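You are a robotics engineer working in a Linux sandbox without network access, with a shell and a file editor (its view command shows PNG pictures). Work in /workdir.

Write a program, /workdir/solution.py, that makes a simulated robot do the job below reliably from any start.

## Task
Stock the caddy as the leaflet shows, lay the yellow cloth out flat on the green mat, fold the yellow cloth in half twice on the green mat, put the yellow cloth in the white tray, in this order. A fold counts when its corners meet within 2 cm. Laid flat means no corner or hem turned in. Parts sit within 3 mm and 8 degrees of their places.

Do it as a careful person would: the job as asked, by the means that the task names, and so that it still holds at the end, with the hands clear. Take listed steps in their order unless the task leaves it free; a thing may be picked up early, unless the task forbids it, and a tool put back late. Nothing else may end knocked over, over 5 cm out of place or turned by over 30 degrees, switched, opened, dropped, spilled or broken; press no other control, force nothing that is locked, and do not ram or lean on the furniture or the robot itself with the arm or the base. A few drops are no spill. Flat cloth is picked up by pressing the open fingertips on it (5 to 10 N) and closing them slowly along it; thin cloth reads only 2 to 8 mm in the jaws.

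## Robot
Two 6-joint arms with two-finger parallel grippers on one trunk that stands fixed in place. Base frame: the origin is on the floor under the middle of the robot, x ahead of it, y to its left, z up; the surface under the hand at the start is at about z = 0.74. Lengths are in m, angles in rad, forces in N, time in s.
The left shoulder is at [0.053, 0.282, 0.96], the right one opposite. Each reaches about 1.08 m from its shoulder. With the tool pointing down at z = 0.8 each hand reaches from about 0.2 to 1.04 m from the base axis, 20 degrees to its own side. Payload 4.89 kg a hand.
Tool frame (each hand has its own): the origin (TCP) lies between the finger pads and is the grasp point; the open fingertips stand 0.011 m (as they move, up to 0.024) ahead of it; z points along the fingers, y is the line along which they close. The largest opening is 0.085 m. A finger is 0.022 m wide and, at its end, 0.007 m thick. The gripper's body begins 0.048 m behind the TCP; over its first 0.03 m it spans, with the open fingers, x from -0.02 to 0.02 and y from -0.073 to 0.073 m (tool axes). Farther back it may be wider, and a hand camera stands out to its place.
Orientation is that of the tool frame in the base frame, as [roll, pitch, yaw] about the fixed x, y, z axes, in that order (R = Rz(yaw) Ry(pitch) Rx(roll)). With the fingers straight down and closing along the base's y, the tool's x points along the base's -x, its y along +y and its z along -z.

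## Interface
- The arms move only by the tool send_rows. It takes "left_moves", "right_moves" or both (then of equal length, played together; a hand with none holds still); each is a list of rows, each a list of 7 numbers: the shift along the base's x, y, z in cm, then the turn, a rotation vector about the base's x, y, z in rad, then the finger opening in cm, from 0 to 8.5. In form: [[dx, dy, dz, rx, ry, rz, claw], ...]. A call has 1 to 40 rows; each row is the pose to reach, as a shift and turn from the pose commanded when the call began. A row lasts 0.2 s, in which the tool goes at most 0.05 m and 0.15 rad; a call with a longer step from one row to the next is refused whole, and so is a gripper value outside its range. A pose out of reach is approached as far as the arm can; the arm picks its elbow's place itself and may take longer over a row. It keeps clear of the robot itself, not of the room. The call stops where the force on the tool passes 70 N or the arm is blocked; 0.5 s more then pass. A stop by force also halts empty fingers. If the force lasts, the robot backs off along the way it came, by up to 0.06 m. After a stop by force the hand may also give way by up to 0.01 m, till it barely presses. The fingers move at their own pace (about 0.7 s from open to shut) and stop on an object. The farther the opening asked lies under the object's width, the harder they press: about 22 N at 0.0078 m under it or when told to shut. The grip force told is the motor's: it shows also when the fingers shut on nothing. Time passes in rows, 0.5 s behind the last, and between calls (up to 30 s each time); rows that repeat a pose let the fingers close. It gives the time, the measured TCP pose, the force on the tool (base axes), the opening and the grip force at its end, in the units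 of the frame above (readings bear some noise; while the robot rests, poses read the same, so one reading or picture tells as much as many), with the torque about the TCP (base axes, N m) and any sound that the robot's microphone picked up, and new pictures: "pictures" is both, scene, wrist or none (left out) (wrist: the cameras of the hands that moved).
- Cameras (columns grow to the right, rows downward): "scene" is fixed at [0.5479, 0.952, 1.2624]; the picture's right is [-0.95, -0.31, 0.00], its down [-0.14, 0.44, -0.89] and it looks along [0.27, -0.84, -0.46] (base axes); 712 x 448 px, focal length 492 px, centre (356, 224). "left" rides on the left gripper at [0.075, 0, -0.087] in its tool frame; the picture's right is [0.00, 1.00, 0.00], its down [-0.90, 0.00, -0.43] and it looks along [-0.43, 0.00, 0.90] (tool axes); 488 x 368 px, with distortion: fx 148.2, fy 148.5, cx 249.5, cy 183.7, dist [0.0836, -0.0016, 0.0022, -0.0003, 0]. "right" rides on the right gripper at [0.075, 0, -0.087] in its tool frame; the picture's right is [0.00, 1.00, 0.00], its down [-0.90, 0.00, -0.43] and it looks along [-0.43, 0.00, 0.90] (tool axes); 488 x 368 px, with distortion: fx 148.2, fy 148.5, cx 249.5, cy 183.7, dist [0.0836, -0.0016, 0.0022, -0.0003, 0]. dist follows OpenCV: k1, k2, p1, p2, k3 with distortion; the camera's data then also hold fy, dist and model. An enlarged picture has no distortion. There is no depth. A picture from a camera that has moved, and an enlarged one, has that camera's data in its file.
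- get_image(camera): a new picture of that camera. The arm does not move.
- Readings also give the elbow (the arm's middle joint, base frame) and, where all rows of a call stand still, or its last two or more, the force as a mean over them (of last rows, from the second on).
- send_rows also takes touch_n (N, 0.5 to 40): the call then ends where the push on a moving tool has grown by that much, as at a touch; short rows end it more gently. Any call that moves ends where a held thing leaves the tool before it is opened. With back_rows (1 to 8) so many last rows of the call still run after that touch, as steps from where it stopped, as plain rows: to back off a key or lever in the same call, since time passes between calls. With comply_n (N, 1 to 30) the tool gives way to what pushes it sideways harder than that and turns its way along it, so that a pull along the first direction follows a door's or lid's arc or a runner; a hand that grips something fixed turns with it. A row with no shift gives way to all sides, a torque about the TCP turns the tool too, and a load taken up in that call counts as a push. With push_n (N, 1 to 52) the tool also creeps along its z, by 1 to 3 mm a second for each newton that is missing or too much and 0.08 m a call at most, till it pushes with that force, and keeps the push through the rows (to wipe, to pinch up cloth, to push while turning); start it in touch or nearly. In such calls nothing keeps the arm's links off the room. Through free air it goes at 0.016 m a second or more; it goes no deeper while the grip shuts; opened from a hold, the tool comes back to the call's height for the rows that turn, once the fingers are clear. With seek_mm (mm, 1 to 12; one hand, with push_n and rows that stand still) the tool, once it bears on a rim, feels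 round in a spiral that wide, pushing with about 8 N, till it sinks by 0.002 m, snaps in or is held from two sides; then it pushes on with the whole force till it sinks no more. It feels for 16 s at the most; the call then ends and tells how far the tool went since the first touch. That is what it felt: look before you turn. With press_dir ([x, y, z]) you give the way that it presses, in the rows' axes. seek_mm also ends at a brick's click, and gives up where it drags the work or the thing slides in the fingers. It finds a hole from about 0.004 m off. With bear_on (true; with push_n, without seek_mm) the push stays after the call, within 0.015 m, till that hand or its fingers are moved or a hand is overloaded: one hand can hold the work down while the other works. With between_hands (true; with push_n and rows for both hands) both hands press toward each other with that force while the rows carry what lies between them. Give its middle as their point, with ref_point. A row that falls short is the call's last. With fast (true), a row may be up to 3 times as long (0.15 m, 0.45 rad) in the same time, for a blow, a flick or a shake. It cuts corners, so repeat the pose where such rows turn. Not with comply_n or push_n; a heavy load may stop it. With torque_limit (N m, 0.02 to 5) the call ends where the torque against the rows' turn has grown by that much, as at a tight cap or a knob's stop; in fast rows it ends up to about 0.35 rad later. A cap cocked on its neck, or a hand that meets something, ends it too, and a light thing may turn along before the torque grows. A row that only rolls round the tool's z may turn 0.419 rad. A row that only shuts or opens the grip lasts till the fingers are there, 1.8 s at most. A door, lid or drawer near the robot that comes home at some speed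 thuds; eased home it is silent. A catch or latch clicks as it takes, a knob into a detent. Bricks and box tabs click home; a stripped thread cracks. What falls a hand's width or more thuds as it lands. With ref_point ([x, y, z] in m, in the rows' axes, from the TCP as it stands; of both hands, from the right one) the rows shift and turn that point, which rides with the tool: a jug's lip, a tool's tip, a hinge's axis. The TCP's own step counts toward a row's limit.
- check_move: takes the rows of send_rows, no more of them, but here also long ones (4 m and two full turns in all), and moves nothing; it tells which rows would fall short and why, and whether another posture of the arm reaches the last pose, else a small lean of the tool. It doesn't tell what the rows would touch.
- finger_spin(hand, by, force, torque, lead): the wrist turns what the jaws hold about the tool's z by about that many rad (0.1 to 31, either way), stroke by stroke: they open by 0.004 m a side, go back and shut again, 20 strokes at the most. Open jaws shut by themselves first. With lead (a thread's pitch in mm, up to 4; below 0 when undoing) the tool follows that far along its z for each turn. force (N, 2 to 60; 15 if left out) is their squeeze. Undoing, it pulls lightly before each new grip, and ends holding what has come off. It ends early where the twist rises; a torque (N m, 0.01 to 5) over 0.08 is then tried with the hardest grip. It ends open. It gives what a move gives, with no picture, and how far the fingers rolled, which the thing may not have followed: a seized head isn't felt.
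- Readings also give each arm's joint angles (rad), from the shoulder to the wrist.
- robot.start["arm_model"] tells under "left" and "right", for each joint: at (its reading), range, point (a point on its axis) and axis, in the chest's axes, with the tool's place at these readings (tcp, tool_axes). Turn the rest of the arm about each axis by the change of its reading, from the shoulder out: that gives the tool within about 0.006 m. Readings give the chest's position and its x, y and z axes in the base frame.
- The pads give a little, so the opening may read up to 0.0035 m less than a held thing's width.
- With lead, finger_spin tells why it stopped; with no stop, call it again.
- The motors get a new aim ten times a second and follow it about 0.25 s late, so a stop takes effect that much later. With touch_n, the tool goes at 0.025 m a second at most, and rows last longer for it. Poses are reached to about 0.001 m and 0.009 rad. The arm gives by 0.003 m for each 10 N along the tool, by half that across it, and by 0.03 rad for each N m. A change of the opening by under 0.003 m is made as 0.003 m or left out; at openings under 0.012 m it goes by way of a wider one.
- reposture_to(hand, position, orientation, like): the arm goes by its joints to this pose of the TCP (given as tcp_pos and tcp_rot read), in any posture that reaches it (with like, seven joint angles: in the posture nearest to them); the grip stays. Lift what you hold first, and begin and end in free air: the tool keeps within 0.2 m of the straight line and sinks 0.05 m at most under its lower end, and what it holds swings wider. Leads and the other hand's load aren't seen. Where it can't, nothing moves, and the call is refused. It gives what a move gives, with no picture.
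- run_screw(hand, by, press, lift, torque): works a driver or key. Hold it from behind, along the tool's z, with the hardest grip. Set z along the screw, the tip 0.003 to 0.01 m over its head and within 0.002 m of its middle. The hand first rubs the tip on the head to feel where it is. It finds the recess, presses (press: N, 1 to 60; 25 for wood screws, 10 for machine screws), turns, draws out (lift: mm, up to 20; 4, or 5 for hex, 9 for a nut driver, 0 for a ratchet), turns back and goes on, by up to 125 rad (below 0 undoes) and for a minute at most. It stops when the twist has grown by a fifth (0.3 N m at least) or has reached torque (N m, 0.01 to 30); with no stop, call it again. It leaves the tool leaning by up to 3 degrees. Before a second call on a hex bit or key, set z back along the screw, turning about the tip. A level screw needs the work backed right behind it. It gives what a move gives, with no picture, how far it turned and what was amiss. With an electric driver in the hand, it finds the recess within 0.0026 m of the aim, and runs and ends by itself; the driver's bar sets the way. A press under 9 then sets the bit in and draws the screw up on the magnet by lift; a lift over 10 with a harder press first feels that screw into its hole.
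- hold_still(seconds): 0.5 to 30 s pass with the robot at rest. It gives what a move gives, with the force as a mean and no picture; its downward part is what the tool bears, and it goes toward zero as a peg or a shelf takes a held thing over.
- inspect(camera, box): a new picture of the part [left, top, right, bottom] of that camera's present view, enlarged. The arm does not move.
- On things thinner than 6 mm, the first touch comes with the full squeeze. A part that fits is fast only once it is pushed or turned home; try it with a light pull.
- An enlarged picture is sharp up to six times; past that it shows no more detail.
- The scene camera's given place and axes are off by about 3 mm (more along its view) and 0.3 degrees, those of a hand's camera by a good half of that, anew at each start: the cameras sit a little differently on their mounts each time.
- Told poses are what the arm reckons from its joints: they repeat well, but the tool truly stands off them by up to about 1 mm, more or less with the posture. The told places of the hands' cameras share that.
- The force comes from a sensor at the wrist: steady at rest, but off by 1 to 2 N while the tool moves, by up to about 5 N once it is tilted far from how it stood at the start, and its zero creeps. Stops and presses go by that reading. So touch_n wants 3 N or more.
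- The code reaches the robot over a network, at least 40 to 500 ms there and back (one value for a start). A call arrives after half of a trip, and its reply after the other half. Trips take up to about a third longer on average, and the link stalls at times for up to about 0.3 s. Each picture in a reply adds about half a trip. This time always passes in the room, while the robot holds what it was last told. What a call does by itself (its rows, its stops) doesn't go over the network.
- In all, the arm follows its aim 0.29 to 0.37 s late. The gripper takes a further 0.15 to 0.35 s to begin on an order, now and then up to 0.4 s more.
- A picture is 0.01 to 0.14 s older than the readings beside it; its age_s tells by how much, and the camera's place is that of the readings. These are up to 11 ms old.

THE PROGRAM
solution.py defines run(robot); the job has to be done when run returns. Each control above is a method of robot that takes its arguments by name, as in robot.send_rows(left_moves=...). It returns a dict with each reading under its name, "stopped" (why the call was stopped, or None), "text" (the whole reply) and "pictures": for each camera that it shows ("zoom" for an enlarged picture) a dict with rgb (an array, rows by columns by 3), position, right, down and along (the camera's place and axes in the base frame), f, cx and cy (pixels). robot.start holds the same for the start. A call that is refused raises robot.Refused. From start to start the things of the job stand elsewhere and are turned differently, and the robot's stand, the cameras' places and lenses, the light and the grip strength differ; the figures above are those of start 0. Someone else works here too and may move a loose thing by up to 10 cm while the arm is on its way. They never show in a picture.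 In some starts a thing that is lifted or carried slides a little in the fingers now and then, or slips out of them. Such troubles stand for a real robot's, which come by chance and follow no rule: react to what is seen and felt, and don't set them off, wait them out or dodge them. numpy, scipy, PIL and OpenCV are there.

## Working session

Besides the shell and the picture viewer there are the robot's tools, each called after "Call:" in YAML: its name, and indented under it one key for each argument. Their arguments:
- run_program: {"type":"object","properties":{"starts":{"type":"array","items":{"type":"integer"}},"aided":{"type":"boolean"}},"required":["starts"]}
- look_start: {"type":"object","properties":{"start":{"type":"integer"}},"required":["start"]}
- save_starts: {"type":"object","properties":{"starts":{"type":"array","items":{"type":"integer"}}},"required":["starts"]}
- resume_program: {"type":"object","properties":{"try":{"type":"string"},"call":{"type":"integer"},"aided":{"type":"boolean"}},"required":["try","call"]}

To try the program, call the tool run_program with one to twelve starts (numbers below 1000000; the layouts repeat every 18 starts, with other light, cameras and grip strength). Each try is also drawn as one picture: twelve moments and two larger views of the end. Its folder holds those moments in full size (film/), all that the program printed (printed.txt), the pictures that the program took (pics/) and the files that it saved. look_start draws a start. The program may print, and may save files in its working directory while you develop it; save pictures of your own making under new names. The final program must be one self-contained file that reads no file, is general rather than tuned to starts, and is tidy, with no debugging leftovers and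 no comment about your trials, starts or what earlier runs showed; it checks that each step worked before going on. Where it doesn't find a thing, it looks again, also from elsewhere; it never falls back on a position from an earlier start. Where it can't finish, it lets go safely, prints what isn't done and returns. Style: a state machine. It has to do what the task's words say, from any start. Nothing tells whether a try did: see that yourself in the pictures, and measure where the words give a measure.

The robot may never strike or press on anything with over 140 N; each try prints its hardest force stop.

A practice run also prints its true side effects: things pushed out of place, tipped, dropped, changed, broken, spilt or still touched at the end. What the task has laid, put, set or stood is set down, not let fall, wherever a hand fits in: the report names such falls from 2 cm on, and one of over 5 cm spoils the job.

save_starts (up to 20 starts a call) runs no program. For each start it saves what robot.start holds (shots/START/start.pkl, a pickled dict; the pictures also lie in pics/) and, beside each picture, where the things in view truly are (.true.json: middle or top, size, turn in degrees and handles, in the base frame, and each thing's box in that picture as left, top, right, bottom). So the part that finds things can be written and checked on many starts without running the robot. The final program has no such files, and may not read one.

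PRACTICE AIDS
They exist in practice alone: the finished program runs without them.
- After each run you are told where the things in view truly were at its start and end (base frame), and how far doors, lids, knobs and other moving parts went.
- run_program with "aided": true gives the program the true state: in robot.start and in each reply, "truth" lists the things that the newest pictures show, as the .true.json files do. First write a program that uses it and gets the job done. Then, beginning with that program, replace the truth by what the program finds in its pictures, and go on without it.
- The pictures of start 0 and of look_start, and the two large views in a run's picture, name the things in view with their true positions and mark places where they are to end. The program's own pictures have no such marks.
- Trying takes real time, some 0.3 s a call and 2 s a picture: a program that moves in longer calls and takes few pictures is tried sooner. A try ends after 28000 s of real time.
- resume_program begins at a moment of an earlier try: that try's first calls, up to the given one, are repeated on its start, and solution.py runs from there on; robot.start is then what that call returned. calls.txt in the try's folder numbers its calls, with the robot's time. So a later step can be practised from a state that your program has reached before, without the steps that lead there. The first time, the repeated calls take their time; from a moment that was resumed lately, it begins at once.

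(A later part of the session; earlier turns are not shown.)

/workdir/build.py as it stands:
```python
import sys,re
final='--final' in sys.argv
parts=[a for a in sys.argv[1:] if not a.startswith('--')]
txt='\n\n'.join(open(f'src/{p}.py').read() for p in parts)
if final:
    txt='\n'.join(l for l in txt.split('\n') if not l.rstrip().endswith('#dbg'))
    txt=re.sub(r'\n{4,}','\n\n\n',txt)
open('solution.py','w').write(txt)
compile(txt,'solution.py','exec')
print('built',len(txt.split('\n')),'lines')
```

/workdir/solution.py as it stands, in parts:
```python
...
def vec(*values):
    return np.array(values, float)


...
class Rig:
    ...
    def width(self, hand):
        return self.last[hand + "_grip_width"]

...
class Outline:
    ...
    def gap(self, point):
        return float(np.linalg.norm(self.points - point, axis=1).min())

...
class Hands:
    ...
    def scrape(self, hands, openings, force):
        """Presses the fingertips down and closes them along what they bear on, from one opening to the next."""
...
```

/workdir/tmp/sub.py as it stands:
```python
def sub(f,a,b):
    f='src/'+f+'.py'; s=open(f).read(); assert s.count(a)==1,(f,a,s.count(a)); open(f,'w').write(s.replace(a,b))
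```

```bash
cd /workdir && cat src/hands.py; ls -d tr*/ tries/* 2>/dev/null | tail -5
```

```text
# ---------------------------------------------------------------- handling cloth

class Hands:
    """The moves by which the hands handle cloth. Places are those of the fingertips."""

    LAYER = 0.0008          # jaws that read more than this hold cloth
    DOUBLED = 0.00225       # and more than this, two layers of it
    YAW_LIMIT = 2.1

    def __init__(self, rig):
        self.rig = rig
        self.yaw = {hand: 0.0 for hand in HANDS}
        self.inward = {hand: 0.0 for hand in HANDS}     # how far the fingers of a pair swing toward each other
        self.span = 0.0
        self.wall = -math.inf       # the least y that a forearm may go to

    def tip(self, hand):
        return self.rig.pos(hand) + TIP * self.rig.rot(hand)[:, 2]

    def holds(self, hand):
        return self.rig.grip[hand] == 0 and self.rig.width(hand) > self.LAYER

    def least_lean(self, hand, tip, rot):
        """How far the hand has to lean outward from `rot` to reach `tip`, and the orientation it then has."""
        for angle in np.arange(0, 1.0, 0.02):
            tilted = leaned(rot, (tip - self.rig.shoulder[hand])[:2], angle)
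            if self.rig.reaches(hand, tip - TIP * tilted[:, 2], tilted):
                return angle, tilted
        return math.inf, rot

    def pose(self, hand, tip, rot, opening=None):
        rot, rig = self.least_lean(hand, tip, rot)[1], self.rig
        for _ in range(25):
            if rig.shoulder[hand][1] + rig.wrist(hand, tip - TIP * rot[:, 2], rot)[0][1] < self.wall:
                rot = leaned(rot, (0, -1), 0.02)
        return tip - TIP * rot[:, 2], rot, opening

    def move(self, **orders):
        """Rig.move, which fails where a hand is stopped, falls short or loses its cloth."""
        holders = [hand for hand in HANDS if self.holds(hand)]
        stop = self.rig.move(**orders)
        if stop:
            raise Failure(stop)
        for hand in HANDS:
            if hand in holders and self.rig.grip[hand] == 0 and not self.holds(hand):
                raise Failure(f"the cloth slipped from the {hand} hand")
            goal = orders[hand][-1][0] if hand in orders else None
            if goal is not None and length(goal - self.rig.pos(hand)) > 0.012:
                raise Failure(f"the {hand} hand fell short")

    def go(self, **orders):
        """Takes left= and right= lists of (place, orientation[, opening])."""
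        for hand in HANDS:
            if hand in orders:
                orders[hand] = [self.pose(hand, *mark) for mark in orders[hand]]
        self.move(**orders)

    def swivel(self, hand, place, yaw, opening=None):
        """Marks that take an upright hand to a place and a yaw, turning by way of the front."""
        start, before = self.tip(hand), self.yaw[hand]
        self.yaw[hand] = yaw = float(np.clip(yaw, -self.YAW_LIMIT, self.YAW_LIMIT))
        return [((start + place) / 2, tool((before + yaw) / 2), opening), (place, tool(yaw))]

    def park(self, hand):
        self.yaw[hand] = 0.0
        return resting_place(hand), tool(), OPEN

    def look(self, hand, place, pitch, low, high):
        self.yaw[hand] = 0.0
        self.go(**{hand: [(place, tool(0, pitch), OPEN)]}, hold=1)
        view = self.rig.zoom(hand, box_points(low, high, MAT_Z))
        truth(self.rig)  #dbg
        return view

    def outline(self, hand, place, pitch, low, high, level=MAT_Z + 0.001):
        chart = Chart(self.look(hand, place, pitch, low, high), low, high, level)
        return Outline(chart, self.rig.palette[hand])

    def scrape(self, hands, openings, force):
        """Presses the fingertips down and closes them along what they bear on, from one opening to the next."""
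        def press(opening, count):
            rows = [(None, None, opening)] * count
            self.rig.insist(**{hand: rows for hand in hands}, grip_step=0.009, push_n=force, press_dir=DOWN)

        for _ in range(3):
            press(openings[0], 5)
            log('TORQUE', [self.rig.last[h + '_torque'] for h in hands], [self.rig.last[h + '_tcp_rot'] for h in hands])  #dbg
            if all(self.rig.force(hand)[2] > 0.7 * force for hand in hands):
                break
        for opening in openings[1:]:
            press(opening, 2)

    def pinch(self, **spots):
        """Presses open fingertips on the cloth at each (place, yaw) and closes them, which raises a ridge."""
        opening, ways = 0.044, {}
        for hand, (point, yaw) in spots.items():
            ways[hand] = [(at(point, MAT_Z + height), tool(yaw), opening) for height in (0.08, 0.03, 0.009)]
            self.yaw[hand] = yaw
        self.go(**ways)
        self.scrape(spots, opening * vec(1, 0.6, 0.3, 0), 8)
        self.go(**{hand: [(self.tip(hand) + 0.025 * UP, self.rig.rot(hand))] for hand in spots}, step=0.013)
        log('PINCH', {h: self.rig.width(h) for h in spots})  #dbg
        if any(self.rig.width(hand) < 0.0018 for hand in spots):
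            raise Failure("the pinch raised no ridge")

    def drag(self, hand, spot, shift):
        """Presses the fingertips on the cloth and draws it along."""
        self.go(**{hand: [(at(spot, MAT_Z + height), tool(0, 0.5), 0.016) for height in (0.09, 0.04, 0.014)]}, hold=1)
        self.scrape([hand], [0.016], 5)
        log('DRAG', self.tip(hand), shift)  #dbg
        goal = self.rig.pos(hand) + at(shift, 0)
        self.rig.move(**{hand: [(goal, None, None)]}, step=0.006, hold=1, push_n=5, press_dir=DOWN)
        self.go(**{hand: [(self.tip(hand) + 0.08 * UP, self.rig.rot(hand))]})

    def ease(self, hand, rim, inset):
        """Draws a top layer in the tray that ends `inset` short of `rim`, while one finger holds those under it."""
        way, opening = unit(inset), length(inset) + 0.011
        spot = rim - (0.0075 + opening / 2) * way
        rot = leaned(tool(wrap(bearing(way) - QUARTER, math.pi)), -way, 0.07)
        self.go(**{hand: [(at(spot, TRAY_Z + height), rot, opening) for height in (0.07, 0.035, 0.015)]}, hold=1)
        self.scrape([hand], [opening], 5)
        self.rig.move(**{hand: [(None, None, 0.013)] * 3}, grip_step=0.004, push_n=5, press_dir=DOWN)
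        self.rig.insist(**{hand: [(at(self.rig.pos(hand), RIM_Z + 0.07), None, None)]})

    def unfurl(self, hand, corner, outward):
        """Sweeps the fingertips just over the cloth toward a curled corner, and pats that down."""
        rot = tool(wrap(bearing(outward), math.pi))

        def mark(run, height):
            return self.pose(hand, at(corner + run * outward, MAT_Z + height), rot, 0.0)

        self.move(**{hand: [mark(-0.055, 0.12), mark(-0.055, 0.012)]})
        sweep = [mark(-0.05, 0.0035), mark(-0.012, 0.0035), mark(-0.008, -0.002)]
        self.rig.move(**{hand: sweep}, step=0.006, touch_n=5)
        self.move(**{hand: [mark(-0.008, 0.12)]})

    def take_overhang(self, edge, splay=0.0, comb=0.0, **spots):
        """Grips the cloth by its faces where it overhangs the bench's edge, at each (y, yaw).

        The jaws draw back by `comb` as they close, which straightens a curled tip.
        """
        def orientation(hand, lean):
            return turn(-SIDES[hand] * splay * UP) @ leaned(tool(self.yaw[hand]), (1, 0), lean)

        def pose(hand, lean, gap, z, opening):
            rot = orientation(hand, lean)
            lower_tip = vec(edge - 0.005 - gap - 0.011 * splay, spots[hand][0], z)
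            return lower_tip + rot @ vec(0, np.sign(rot[2, 1]) * opening / 2, -fingertip(opening)), rot, opening

        def lower_finger(*marks, **options):
            self.move(**{hand: [pose(hand, lean, *mark) for mark in marks] for hand in spots}, **options)

        self.yaw.update({hand: yaw for hand, (_, yaw) in spots.items()})
        lean = next((lean for lean in (1.45, 1.35, 1.25) if len(spots) == 1 and all(
            self.rig.reaches(hand, *pose(hand, lean, 0.05, 0.69, 0.065)[:2]) for hand in spots)), 1.1)
        self.go(**{hand: [(vec(edge - 0.06, y + SIDES[hand] * 0.2 * splay, 0.82), orientation(hand, 0.7), 0.065)]
                   for hand, (y, _) in spots.items()})
        lower_finger((0.05, 0.75, 0.065), (0.045, 0.693, 0.065), (0, 0.693, 0.065))
        lower_finger((0, 0.717, 0.06), (0.45 * comb, 0.732, 0.055), step=0.01, hold=1)
        lower_finger((0.7 * comb, 0.738, 0.03), (0.9 * comb, TABLE_Z, 0.012), hold=1)
        lower_finger((comb, 0.741, 0.0), hold=2)
        lower_finger((0, 0.77, 0.0))
        log('EDGE', {h: self.rig.width(h) for h in spots}, lean, comb)  #dbg
        if not all(self.holds(hand) for hand in spots):
            raise Failure("missed the overhanging cloth")

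    def join(self, *inward):
        """Takes the hands as a pair; gives their middle, and how far their line is turned from the y axis."""
        left, right = (self.tip(hand)[:2] for hand in HANDS)
        self.span, self.inward = length(left - right), dict(zip(HANDS, inward))
        return (left + right) / 2, wrap(bearing(left - right) - QUARTER)

    def pair(self, *marks, turned=0.0, **options):
        """Carries the pair through marks of (middle, height over the mat, lean)."""
        spin = turn(turned * UP)
        self.go(**{hand: [(at(middle, MAT_Z + height) + spin @ vec(0, side * self.span / 2, 0),
                           spin @ leaned(leaned(tool(self.yaw[hand]), (0, -side), self.inward[hand]), (1, 0), lean))
                          for middle, height, lean in marks] for hand, side in SIDES.items()}, **options)

    def stretch(self, mark, limit):
        """Parts the pair until the cloth between them pulls; tells whether it did within `limit`."""
        def tension():
            self.pair(mark, hold=2)
            return (self.rig.force("right") - self.rig.force("left")) @ unit(self.tip("left") - self.tip("right")) / 2

        slack = tension()
        while self.span < limit:
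            self.span += 0.007
            if tension() - slack > 1.5:
                return True
        return False

    def release(self, *hands, opening=0.02):
        """Opens the fingers and draws them back and up."""
        self.move(**{hand: [(None, None, opening)] for hand in hands}, hold=1)
        back = {hand: self.tip(hand) - self.rig.rot(hand)[:, 2] * (0.04, 0.04, 0.018) for hand in hands}
        self.go(**{hand: [(back[hand] + lift * UP, self.rig.rot(hand)) for lift in (0, 0.08)] for hand in hands})

def truth(rig, tag=None):  #dbg
    c = true_thing(rig, 'yellow cloth')  #dbg
    if c:  #dbg
        p = np.array(c['own_corners']); d = sorted(round(1000 * length(p[i] - p[j])) for i in range(4) for j in range(i))  #dbg
        log('RES ' + tag if tag else '   cloth', d, c['own_corners'], c['lies_open'], c['top_z'])  #dbg
```

```bash
cd /workdir && sed -n '/^class Rig/,/def zoom/p' src/base.py; ls -d */ ; ls -dt tries/* runs/* 2>/dev/null | head -14
```

```text
class Rig:
    """The robot, moved by absolute poses."""

    UPPER_ARM, FOREARM, WRIST_SIDE, WRIST_LINK, WRIST_TO_TCP = 0.425, 0.392, 0.134, 0.1, 0.242

    def __init__(self, robot):
        self.robot = robot
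        self.last = robot.start
        self.grip = {h: min(OPEN, self.width(h)) for h in HANDS}
        chest = vec(*robot.start["chest position"])
        self.shoulder = {h: chest + robot.start["arm_model"][h]["point"][0] for h in HANDS}
        self.ranges = {h: np.delete(robot.start["arm_model"][h]["range"], 2, 0) for h in HANDS}
        self.lens = {h: View(robot.start["pictures"][h]) for h in HANDS}
        self.mount = {h: self.lens[h].axes @ self.rot(h) for h in HANDS}
        self.error = {h: np.zeros(6) for h in HANDS}
        self.palette = {h: Palette() for h in HANDS}
        for h in HANDS:  #dbg
            try: self.palette[h].learn(self.lens[h], SIDES[h])  #dbg
            except Exception: pass  #dbg
        self.calls, self.truth = 0, robot.start.get("truth")  #dbg

    def pos(self, hand):
        return vec(*self.last[hand + "_tcp_pos"])

    def rot(self, hand):
        return Rotation.from_euler("xyz", self.last[hand + "_tcp_rot"]).as_matrix()

    def width(self, hand):
        return self.last[hand + "_grip_width"]

    def force(self, hand):
        return vec(*self.last[hand + "_contact_force"])

    def wrist(self, hand, pos, rot):
        """For a pose: the forearm's end as seen from the shoulder, the arm's swing and the link that follows."""
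        side = -SIDES[hand]
        centre = pos - self.WRIST_TO_TCP * rot[:, 2] - self.shoulder[hand]
        swing = bearing(centre) - math.asin(side * self.WRIST_SIDE / max(length(centre[:2]), 0.15))
        normal = at(across(heading(swing)), 0)
        link = unit(np.cross(rot[:, 2], normal))
        return centre - self.WRIST_LINK * link - side * self.WRIST_SIDE * normal, swing, link

    def joints(self, hand, pos, rot):
        """The six joint angles for a pose, in the posture that the arm starts in; None out of reach."""
        wrist, swing, link = self.wrist(hand, pos, rot)
        side, ahead, normal = -SIDES[hand], at(heading(swing), 0), at(across(heading(swing)), 0)
        a, b, span = self.UPPER_ARM, self.FOREARM, length(wrist)
        if not 0.1 < span < a + b - 0.008:
            return None
        elbow = math.acos((span ** 2 - a * a - b * b) / (2 * a * b))
        lift = math.atan2(wrist @ ahead, wrist[2]) - math.atan2(b * math.sin(elbow), a + b * math.cos(elbow))
        return vec(swing, lift, elbow, lift + elbow + math.atan2(link[2], link @ ahead),
                   math.acos(side * rot[:, 2] @ normal), math.atan2(rot[:, 1] @ link, -rot[:, 0] @ link))

    def reaches(self, hand, pos, rot):
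        angles = self.joints(hand, pos, rot)
        low, high = self.ranges[hand].T
        return angles is not None and bool(np.all((angles > low + 0.05) & (angles < high - 0.05)))

    def within_reach(self, hand, pos, rot):
        """The orientation nearest to `rot`, leaning outward, in which the hand reaches `pos`."""
        outward = (pos - self.shoulder[hand])[:2]
        for angle in np.arange(0, 1.0, 0.02):
            if self.reaches(hand, pos, leaned(rot, outward, angle)):
                return leaned(rot, outward, angle)
        return rot

    def move(self, step=0.045, swing=0.13, grip_step=1.0, hold=0, **options):
        """Takes left= and right= lists of (position, orientation, opening); None keeps a value."""
        ways = {h: options.pop(h) for h in HANDS if h in options}
        now = {h: (self.pos(h), self.rot(h), self.grip[h]) for h in ways}
        base = dict(now)
        path = {h: [] for h in ways}
        for goals in zip(*ways.values()):
            goal = {h: tuple(a if b is None else b for a, b in zip(now[h], g)) for h, g in zip(ways, goals)}
            spin = {h: turn_between(now[h][1], goal[h][1]) for h in ways}
            count = max(1, *(math.ceil(max(length(goal[h][0] - now[h][0]) / step, length(spin[h]) / swing,
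                                           abs(goal[h][2] - now[h][2]) / grip_step) - 1e-6) for h in ways))
            for h in ways:
                (p, r, g), (p1, _, g1) = now[h], goal[h]
                path[h] += [(p + t * (p1 - p), turn(t * spin[h]) @ r, g + t * (g1 - g))
                            for t in np.arange(1, count + 1) / count]
            now = goal
        for h in ways:
            path[h] += path[h][-1:] * hold
        for first in range(0, len(path[next(iter(ways))]), 40):
            rows = {}
            for h in ways:
                part = path[h][first:first + 40]
                rows[h + "_moves"] = [[*map(float, 100 * (p - base[h][0])), *map(float, turn_between(base[h][1], r)),
                                       float(np.clip(100 * g, 0, 100 * OPEN))] for p, r, g in part]
                base[h], self.grip[h] = part[-1], part[-1][2]
            self.last = self.robot.send_rows(**rows, **options)
            self.note(ways)  #dbg
            if self.last["stopped"]:
                break
        return self.last["stopped"]

    def insist(self, **orders):
        """A move that is taken up again where it is stopped, as it is when cloth slides from the fingers."""
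        for _ in range(3):
            if not self.move(**orders):
                break

    def note(self, hands):  #dbg
        self.calls += 1; L = self.last  #dbg
        extra = [l[:150] for l in L["text"].split("\n") if not l.startswith(("left_", "right_", "chest", "time", "left joints", "right joints"))]  #dbg
        log(f"  #{self.calls} t={L['time']}", *[f"{h[0]}:{L[h+'_tcp_pos']} F{L[h+'_contact_force']} w{L[h+'_grip_width']} g{L[h+'_finger_force']}" for h in hands], *extra)  #dbg

    def learn_colours(self):
        self.move(**{h: [(vec(0.68, SIDES[h] * 0.32, 1.02), tool(), OPEN)] for h in HANDS}, hold=1, pictures="wrist")
        for hand, side in SIDES.items():
            self.palette[hand].learn(View(self.last["pictures"][hand]), side)

    def camera(self, hand):
        """The hand's camera as it stands, without a picture."""
        pos, rot = self.pos(hand), self.rot(hand)
        lens, axes = self.lens[hand], self.mount[hand] @ rot.T
        return View(dict(position=pos + rot @ CAMERA_IN_TOOL, right=axes[0], down=axes[1], along=axes[2],
                         f=lens.focal[0], fy=lens.focal[1], cx=lens.centre[0], cy=lens.centre[1], dist=lens.dist))

    def zoom(self, hand, points):
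pics/
runs/
shots/
src/
start0/
tmp/
runs/065_start110
runs/065_start109
runs/065_start115
runs/065_start111
runs/065_start114
runs/065_start106
runs/065_start105
runs/065_start123
runs/065_start122
runs/065_start102
runs/065_start119
runs/065_start118
runs/064_start123
runs/064_start118
```

```bash
cd /workdir && cat src/sight.py | sed -n '/^class Sheet/,$p'; cat tmp/an5.py | head -40
```

```text
class Sheet:
    """An outline taken as four sides. Corners go by (1 far or -1 near, 1 left or -1 right)."""

    ROUND = ((1, -1), (1, 1), (-1, 1), (-1, -1))

    def __init__(self, outline, yaw=0.0):
        self.outline = outline
        box = cv2.boxPoints(cv2.minAreaRect(np.float32(outline.points))).astype(float)
        box = sorted(box, key=lambda p: wrap(bearing(p - box.mean(0)) - yaw - QUARTER))
        marks = [np.linalg.norm(outline.points - p, axis=1).argmin() for p in box]
        runs = [(b - a) % len(outline.points) for a, b in zip(marks, np.roll(marks, -1))]
        if min(runs) < 60:
            raise Failure("the cloth doesn't lie square")
        sides = [outline.line(mark, 1, run // 8, run - run // 8) for mark, run in zip(marks, runs)]
        tips = [crossing(*sides[k - 1][:2], *sides[k][:2]) for k in range(4)]
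        self.corner = dict(zip(self.ROUND, tips))
        self.middle = np.mean(tips, 0)
        self.lengths = np.linalg.norm(np.roll(tips, -1, 0) - tips, axis=1)     # far, left, near, right
        self.rough = max(scatter for _, _, scatter in sides)
        self.gap = {key: outline.gap(tip) for key, tip in self.corner.items()}
        self.angle = {key: outline.corner_near(tip).angle for key, tip in self.corner.items()}
        self.turned_in = [key for key in self.ROUND if self.gap[key] > 0.014 or self.angle[key] > 1.95]

    def insets(self, end, side):
        """The steps along the two sides from the top layer's corner to that of the others, the longer one first."""
        tip = self.corner[end, side]
        ways = unit(tip - self.corner[-end, side]), unit(tip - self.corner[end, -side])
        steps = [self.outline.inner_edge(tip, *pair) * pair[0] for pair in (ways, ways[::-1])]
        return sorted(steps, key=length, reverse=True)

    def shortfall(self, end, side):
        """How far the top layer ends short of the others at a corner."""
        return length(sum(self.insets(end, side))) - self.gap[end, side] / 2
    def __repr__(s): return f"Sheet({s.middle.round(3)} L{(s.lengths*1000).round()} a{[round(math.degrees(c)) for c in s.angle.values()]} g{np.round(np.array([*s.gap.values()])*1000,1)} r{s.rough*1000:.1f})"  #dbg
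import sys,pickle; sys.path.insert(0,'/workdir/tmp'); sys.path.insert(0,'/workdir')
from off import *
import mont
S=load(); ims=[]
def rnd(o,i,n):
    p=o.points; N=len(p); best=9
    for j in range(i-6,i+7):
        a,b=p[(j+n)%N]-p[j%N],p[(j-n)%N]-p[j%N]; best=min(best,np.arccos(a@b/np.linalg.norm(a)/np.linalg.norm(b)))
    return best
def V(f): return S.View(pickle.load(open(f,'rb'))['pic'])
for s in range(100,112):
    run=f'runs/053_start{s}'; P=pal(S,run)
    fs=sorted(glob.glob(f'{run}/z*.pkl'),key=lambda f:int(f.split('/')[-1][1:].split('_')[0])); tg=[f.split('/')[-1].split('_',1)[1][:-4] for f in fs]
    for k,t in enumerate(tg):
        if t!='laid' or tg[k-1]=='laid': continue
        kf=next((j for j in range(k,len(tg)) if tg[j]=='flat'),None)
        if kf is None: continue
        v2=V(fs[kf]); mx=round((v2.position[0]+0.116-0.82)/0.05)*0.05+0.82; edge=mx-0.2255; my=v2.position[1]
        out=[]; crops=[]
        def crop(v,p,r):
            uv=v.pixels(S.at(p,S.MAT_Z)).astype(int); im=cv2.copyMakeBorder(v.rgb[...,::-1],r,r,r,r,0)
            return cv2.resize(im[max(uv[1],0):max(uv[1],0)+2*r,max(uv[0],0):max(uv[0],0)+2*r],(120,120),interpolation=cv2.INTER_CUBIC)
        try:
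            o2=S.Outline(S.Chart(v2,(mx-0.19,my-0.19),(mx+0.19,my+0.19),S.MAT_Z+0.001),P['left']); sh=S.Sheet(o2)
            for tag,h,key in (('trailright','right',(-1,-1)),('trailleft','left',(-1,1))):
                j=max(j for j in range(k) if tg[j]==tag); v=V(fs[j]); y=v.position[1]
                o=S.Outline(S.Chart(v,(edge-0.13,y-0.2),(edge+0.1,y+0.2),S.MAT_Z+0.001),P[h]); tip=o.points[o.points[:,0].argmin()]; c=o.corner_near(tip)
                out.append('o%.0f r%.2f a%.2f b%.1f -> gap %.1f/%.2f'%((edge-tip[0])*1e3,rnd(o,c.index,8),c.angle,c.blunt*1e3,sh.gap[key]*1e3,sh.angle[key]))
                crops+=[crop(v,tip+(0.02,0),55),crop(v2,sh.corner[key]+(0.01,-0.01*key[1]),35)]
        except Exception as e: print(s,k,e); continue
        print(s,fs[k].split('/')[-1][:5],' || '.join(out))
        im=np.hstack(crops).copy(); cv2.putText(im,f'{s} {fs[k].split("/")[-1][1:5]}',(4,14),0,0.5,(0,0,255),1); ims.append(im)
mont.mont(ims,'tmp/m.png',4,1.0)
```

```bash
cd /workdir && for s in 122 123 119; do echo == $s; grep -n -B7 -A3 "^EDGE\|^PINCH" runs/065_start$s/printed.txt | cut -c1-230 | tail -n 44; done
```

```text
== 122
== 123
== 119
```

```bash
cd /workdir && ls runs/065_start122 | head -20; for s in 122 123 119; do echo == $s; grep -B5 -A1 "EDGE\|PINCH" runs/065_start$s/log.txt | cut -c1-200 | tail -n 42; done
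```

```text
calls.txt
film
film.png
log.txt
pics
printed.txt
solution.py
z003_.pkl
z013_begin.pkl
z016_begin.pkl
z018_pick_up.pkl
z020_pick_up.pkl
z031_first_corner.pkl
z034_first_corner.pkl
z037_first_corner.pkl
z040_first_corner.pkl
z043_first_corner.pkl
z046_first_corner.pkl
z049_first_corner.pkl
z071_second_corner.pkl
== 122
TORQUE [[0.02, 0.04, 0.01]] [[3.14, -0.004, 0.852]]
  #23 t=68.2 r:[0.6637, -0.513, 0.7662] F[-1.8, 0.0, 9.1] w0.0239 g0.3
  #24 t=70.1 r:[0.6639, -0.5131, 0.7666] F[-0.9, 0.1, 6.9] w0.0116 g0.9
  #25 t=72.1 r:[0.6637, -0.513, 0.7664] F[-1.1, 0.1, 8.7] w0.0024 g37.9
  #26 t=73.4 r:[0.6634, -0.5128, 0.7876] F[0.0, 0.0, -0.9] w0.0024 g37.1
PINCH {'right': 0.0024}
STATE first_corner 73.4
--
  #51 t=112.2 l:[0.5763, 0.0878, 0.727] F[1.5, 1.4, -1.5] w0.0652 g0.0
  #52 t=114.3 l:[0.5665, 0.0877, 0.7613] F[1.9, 1.2, -1.3] w0.0552 g0.0
  #53 t=115.8 l:[0.5559, 0.0873, 0.7492] F[2.1, 1.1, -1.2] w0.012 g0.0
  #54 t=117.2 l:[0.5534, 0.0874, 0.7439] F[1.7, 1.3, -1.1] w0.0015 g37.6
  #55 t=118.2 l:[0.5655, 0.0871, 0.7731] F[2.1, 1.2, -1.3] w0.0015 g37.3
EDGE {'left': 0.0015} 1.45 0.0116
STATE second_corner 118.2
--
  #94 t=174.9 r:[0.5752, -0.0445, 0.7269] F[3.4, -0.9, 1.8] w0.0652 g0.0
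  #95 t=177.0 r:[0.5668, -0.0433, 0.7624] F[3.7, -1.2, 1.1] w0.0552 g0.0
  #96 t=178.5 r:[0.5558, -0.0445, 0.7487] F[3.8, -0.9, 2.1] w0.012 g0.1
  #97 t=179.9 r:[0.5542, -0.0431, 0.7431] F[3.7, -0.7, 2.0] w0.0015 g38.0
  #98 t=181.0 r:[0.5653, -0.0444, 0.7733] F[3.5, -1.5, 1.2] w0.0015 g38.1
EDGE {'right': 0.0015} 1.45 0.0113
STATE third_corner 181.0
--
  #140 t=242.3 l:[0.5755, -0.1022, 0.7274] F[1.4, 1.2, -2.4] w0.0648 g0.0
  #141 t=244.9 l:[0.5708, -0.102, 0.7624] F[2.1, 1.6, -2.2] w0.0547 g0.1
  #142 t=246.5 l:[0.5631, -0.1021, 0.7488] F[1.9, 1.4, -1.3] w0.0116 g0.1
  #143 t=248.5 l:[0.5632, -0.1022, 0.7441] F[2.6, 1.4, -1.2] w0.0024 g4.4
  #144 t=249.6 l:[0.5656, -0.1021, 0.772] F[1.7, 1.3, -2.0] w0.0024 g4.4
EDGE {'left': 0.0024} 1.45 0.0028
  #145 t=251.2 l:[0.5655, -0.1021, 0.7725] F[1.3, 1.3, -2.2] w0.0204 g0.1
== 123
TORQUE [[-0.06, -0.05, 0.02]] [[3.14, 0.003, 0.847]]
  #21 t=50.1 r:[0.6784, -0.3908, 0.7656] F[1.8, -0.7, 6.7] w0.0252 g0.5
  #22 t=51.9 r:[0.6783, -0.3905, 0.7659] F[-1.5, 0.3, 8.8] w0.0117 g1.0
  #23 t=54.0 r:[0.6785, -0.3907, 0.7658] F[-0.2, 0.7, 9.0] w0.0024 g40.7
  #24 t=55.2 r:[0.6772, -0.3907, 0.7868] F[-0.3, -0.5, -0.4] w0.0024 g40.6
PINCH {'right': 0.0024}
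STATE first_corner 55.2
--
  #49 t=93.7 l:[0.5815, 0.1031, 0.7284] F[0.7, -0.9, -1.6] w0.0663 g0.1
  #50 t=96.4 l:[0.5744, 0.1034, 0.7631] F[1.6, -1.4, -1.4] w0.0543 g0.0
  #51 t=97.9 l:[0.5629, 0.1032, 0.7517] F[1.2, -0.7, -1.1] w0.012 g0.1
  #52 t=99.3 l:[0.5613, 0.1033, 0.7456] F[1.0, -0.9, -0.9] w0.0015 g40.8
  #53 t=100.4 l:[0.569, 0.1036, 0.7752] F[0.7, -1.2, -1.6] w0.0015 g40.2
EDGE {'left': 0.0015} 1.35 0.0079
STATE second_corner 100.4
--
  #94 t=157.3 r:[0.5786, 0.0157, 0.7274] F[2.9, -0.2, 0.7] w0.0651 g0.0
  #95 t=159.4 r:[0.5711, 0.0159, 0.7618] F[2.7, -0.5, 0.1] w0.0552 g0.0
  #96 t=161.5 r:[0.5603, 0.0164, 0.7488] F[3.3, 0.1, 1.1] w0.012 g0.0
  #97 t=163.0 r:[0.559, 0.0154, 0.7442] F[3.7, -0.2, 1.8] w0.0015 g40.9
  #98 t=164.0 r:[0.5681, 0.0154, 0.7725] F[2.7, 0.0, -0.1] w0.0015 g41.4
EDGE {'right': 0.0015} 1.45 0.0095
STATE third_corner 164.0
--
  #123 t=206.7 l:[0.5784, -0.0455, 0.7271] F[0.7, -1.6, -2.0] w0.0657 g0.0
  #124 t=209.4 l:[0.5707, -0.0452, 0.7618] F[1.3, -1.8, -1.9] w0.0543 g0.2
  #125 t=210.8 l:[0.5611, -0.0447, 0.7488] F[1.4, -1.5, -0.8] w0.0117 g0.0
  #126 t=212.3 l:[0.5598, -0.0456, 0.7438] F[1.6, -1.6, -1.5] w0.0015 g40.8
  #127 t=213.4 l:[0.5686, -0.0461, 0.7727] F[1.1, -2.0, -2.7] w0.0015 g40.2
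EDGE {'left': 0.0015} 1.45 0.0088
STATE lay_out 213.4
--
TORQUE [[0.06, 0.13, 0.02], [-0.05, 0.14, 0.02]] [[3.141, 0.002, 1.595], [3.136, -0.004, 1.59]]
  #152 t=263.6 l:[0.8236, 0.1178, 0.7683] F[0.2, -2.4, 8.5] w0.0264 g2.4 r:[0.8294, -0.1519, 0.7677] F[-3.2, 1.0, 8.2] w0.0261 g2.9
  #153 t=265.7 l:[0.8237, 0.1174, 0.7689] F[-1.3, -0.7, 7.1] w0.0129 g2.7 r:[0.8299, -0.152, 0.7681] F[-2.0, -0.3, 7.8] w0.0123 g2.6
  #154 t=272.3 l:[0.8235, 0.1173, 0.7687] F[-1.4, -0.3, 7.5] w0.0024 g40.5 r:[0.83, -0.1519, 0.7679] F[0.9, 0.6, 9.0] w0.0075 g4.5
  #155 t=274.2 l:[0.8233, 0.1181, 0.7892] F[-0.4, -1.2, -1.1] w0.0024 g40.6 r:[0.8292, -0.1523, 0.7882] F[-0.3, 0.3, 0.0] w0.0024 g32.1
PINCH {'left': 0.0024, 'right': 0.0024}
  #156 t=276.3 l:[0.8064, 0.1157, 0.9455] F[-0.2, -0.4, -1.2] w0.0024 g40.6 r:[0.8065, -0.1496, 0.9462] F[0.0, 0.1, -0.3] w0.0024 g31.7
== 119
TORQUE [[-0.09, -0.02, -0.01]] [[3.135, 0.005, 0.845]]
  #24 t=73.0 r:[0.6395, -0.4213, 0.7657] F[0.5, 0.0, 8.7] w0.024 g1.2
  #25 t=75.0 r:[0.6391, -0.4211, 0.7661] F[1.5, -0.2, 7.1] w0.0117 g0.9
  #26 t=81.9 r:[0.639, -0.4208, 0.766] F[-2.0, 0.5, 9.8] w0.0064 g3.8
  #27 t=83.9 r:[0.6385, -0.4203, 0.7873] F[0.7, 0.2, -0.8] w0.0024 g33.9
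PINCH {'right': 0.0024}
STATE first_corner 83.9
--
  #52 t=126.2 l:[0.5751, 0.109, 0.7282] F[-0.3, 0.6, -0.4] w0.0651 g0.1
  #53 t=129.1 l:[0.5686, 0.1085, 0.7636] F[0.6, 0.7, -0.7] w0.0543 g0.1
  #54 t=131.3 l:[0.5568, 0.1091, 0.7519] F[0.1, 0.6, 0.0] w0.0117 g0.1
  #55 t=133.0 l:[0.5544, 0.109, 0.7454] F[0.1, 0.6, 0.2] w0.0 g27.4
  #56 t=134.2 l:[0.5628, 0.1096, 0.7754] F[-0.3, 0.9, -0.4] w0.0 g27.4
EDGE {'left': 0.0} 1.35 0.0076
FAIL first_corner missed the overhanging cloth
--
TORQUE [[0.0, 0.13, 0.1]] [[3.14, 0.007, -3.079]]
  #72 t=177.5 r:[0.6957, -0.0169, 0.7671] F[0.3, -0.3, 8.4] w0.0275 g2.9
  #73 t=180.6 r:[0.6957, -0.0169, 0.7674] F[0.8, -0.5, 7.3] w0.0132 g1.4
  #74 t=182.8 r:[0.6956, -0.0167, 0.7672] F[1.1, -0.1, 7.3] w0.0024 g33.0
  #75 t=184.2 r:[0.6944, -0.0171, 0.7883] F[0.3, -0.1, -0.5] w0.0024 g33.6
PINCH {'right': 0.0024}
STATE first_corner 184.2
--
  #103 t=229.2 l:[0.5716, 0.0023, 0.7275] F[0.5, 0.3, -0.4] w0.0651 g0.0
  #104 t=231.4 l:[0.5635, 0.0025, 0.7616] F[0.3, 0.3, -1.0] w0.0552 g0.0
  #105 t=233.8 l:[0.5513, 0.0031, 0.7488] F[0.8, 0.5, 0.3] w0.0121 g0.0
  #106 t=235.4 l:[0.5503, 0.0024, 0.7434] F[0.4, 0.3, 0.3] w0.0 g27.8
  #107 t=236.8 l:[0.5623, 0.003, 0.773] F[0.3, 0.9, -0.5] w0.0 g27.5
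EDGE {'left': 0.0} 1.45 0.0118
FAIL first_corner missed the overhanging cloth
```

```bash
cd /workdir && mkdir -p tmp/src_065 && cp src/*.py tmp/src_065/ && python3 - <<'E'
import sys; sys.path.insert(0,'tmp')
from sub import sub
sub('cloth','(0.137, 0.155), (0.28, 0.312))','(0.137, 0.155), (0.273, 0.312))')
sub('cloth','if max(sheet.gap[1, 1], abs(sheet.lengths[1] - sheet.lengths[3])) > 0.0085 or sheet.gap[-1, 1] > 0.011:',
 'if sheet.gap[1, 1] > 0.0085 or sheet.gap[-1, 1] > 0.011 or abs(sheet.lengths[1] - sheet.lengths[3]) > 0.012:')
sub('cloth','if overhang.min() < 0.011 or','if overhang.min() < 0.007 or')
sub('hands','''        self.scrape(spots, opening * vec(1, 0.6, 0.3, 0), 8)
''','''        self.scrape(spots, opening * vec(1, 0.6, 0.3, 0), 8)
        if any(self.rig.width(hand) > 0.005 for hand in spots):     # friction can stall the jaws
            self.scrape(spots, [0.0], 4)
''')
sub('main','PATIENCE = 1800 ','PATIENCE = 1400 ')
E
python3 build.py base colour items stock sight hands cloth main --final && awk 'length>120' solution.py; python3 -m pyflakes solution.py 2>&1 | head; grep -n "log(\|truth\|dbg\|open(" solution.py; python3 -c "import solution" && cp solution.py tmp/final_066.py && mkdir -p tmp/src_066 && cp src/*.py tmp/src_066/
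```

```text
built 1847 lines
python3.13: No module named pyflakes
344:        shade = np.log((rgb.astype(np.float32) + 8) / (self.bench + 8))
```

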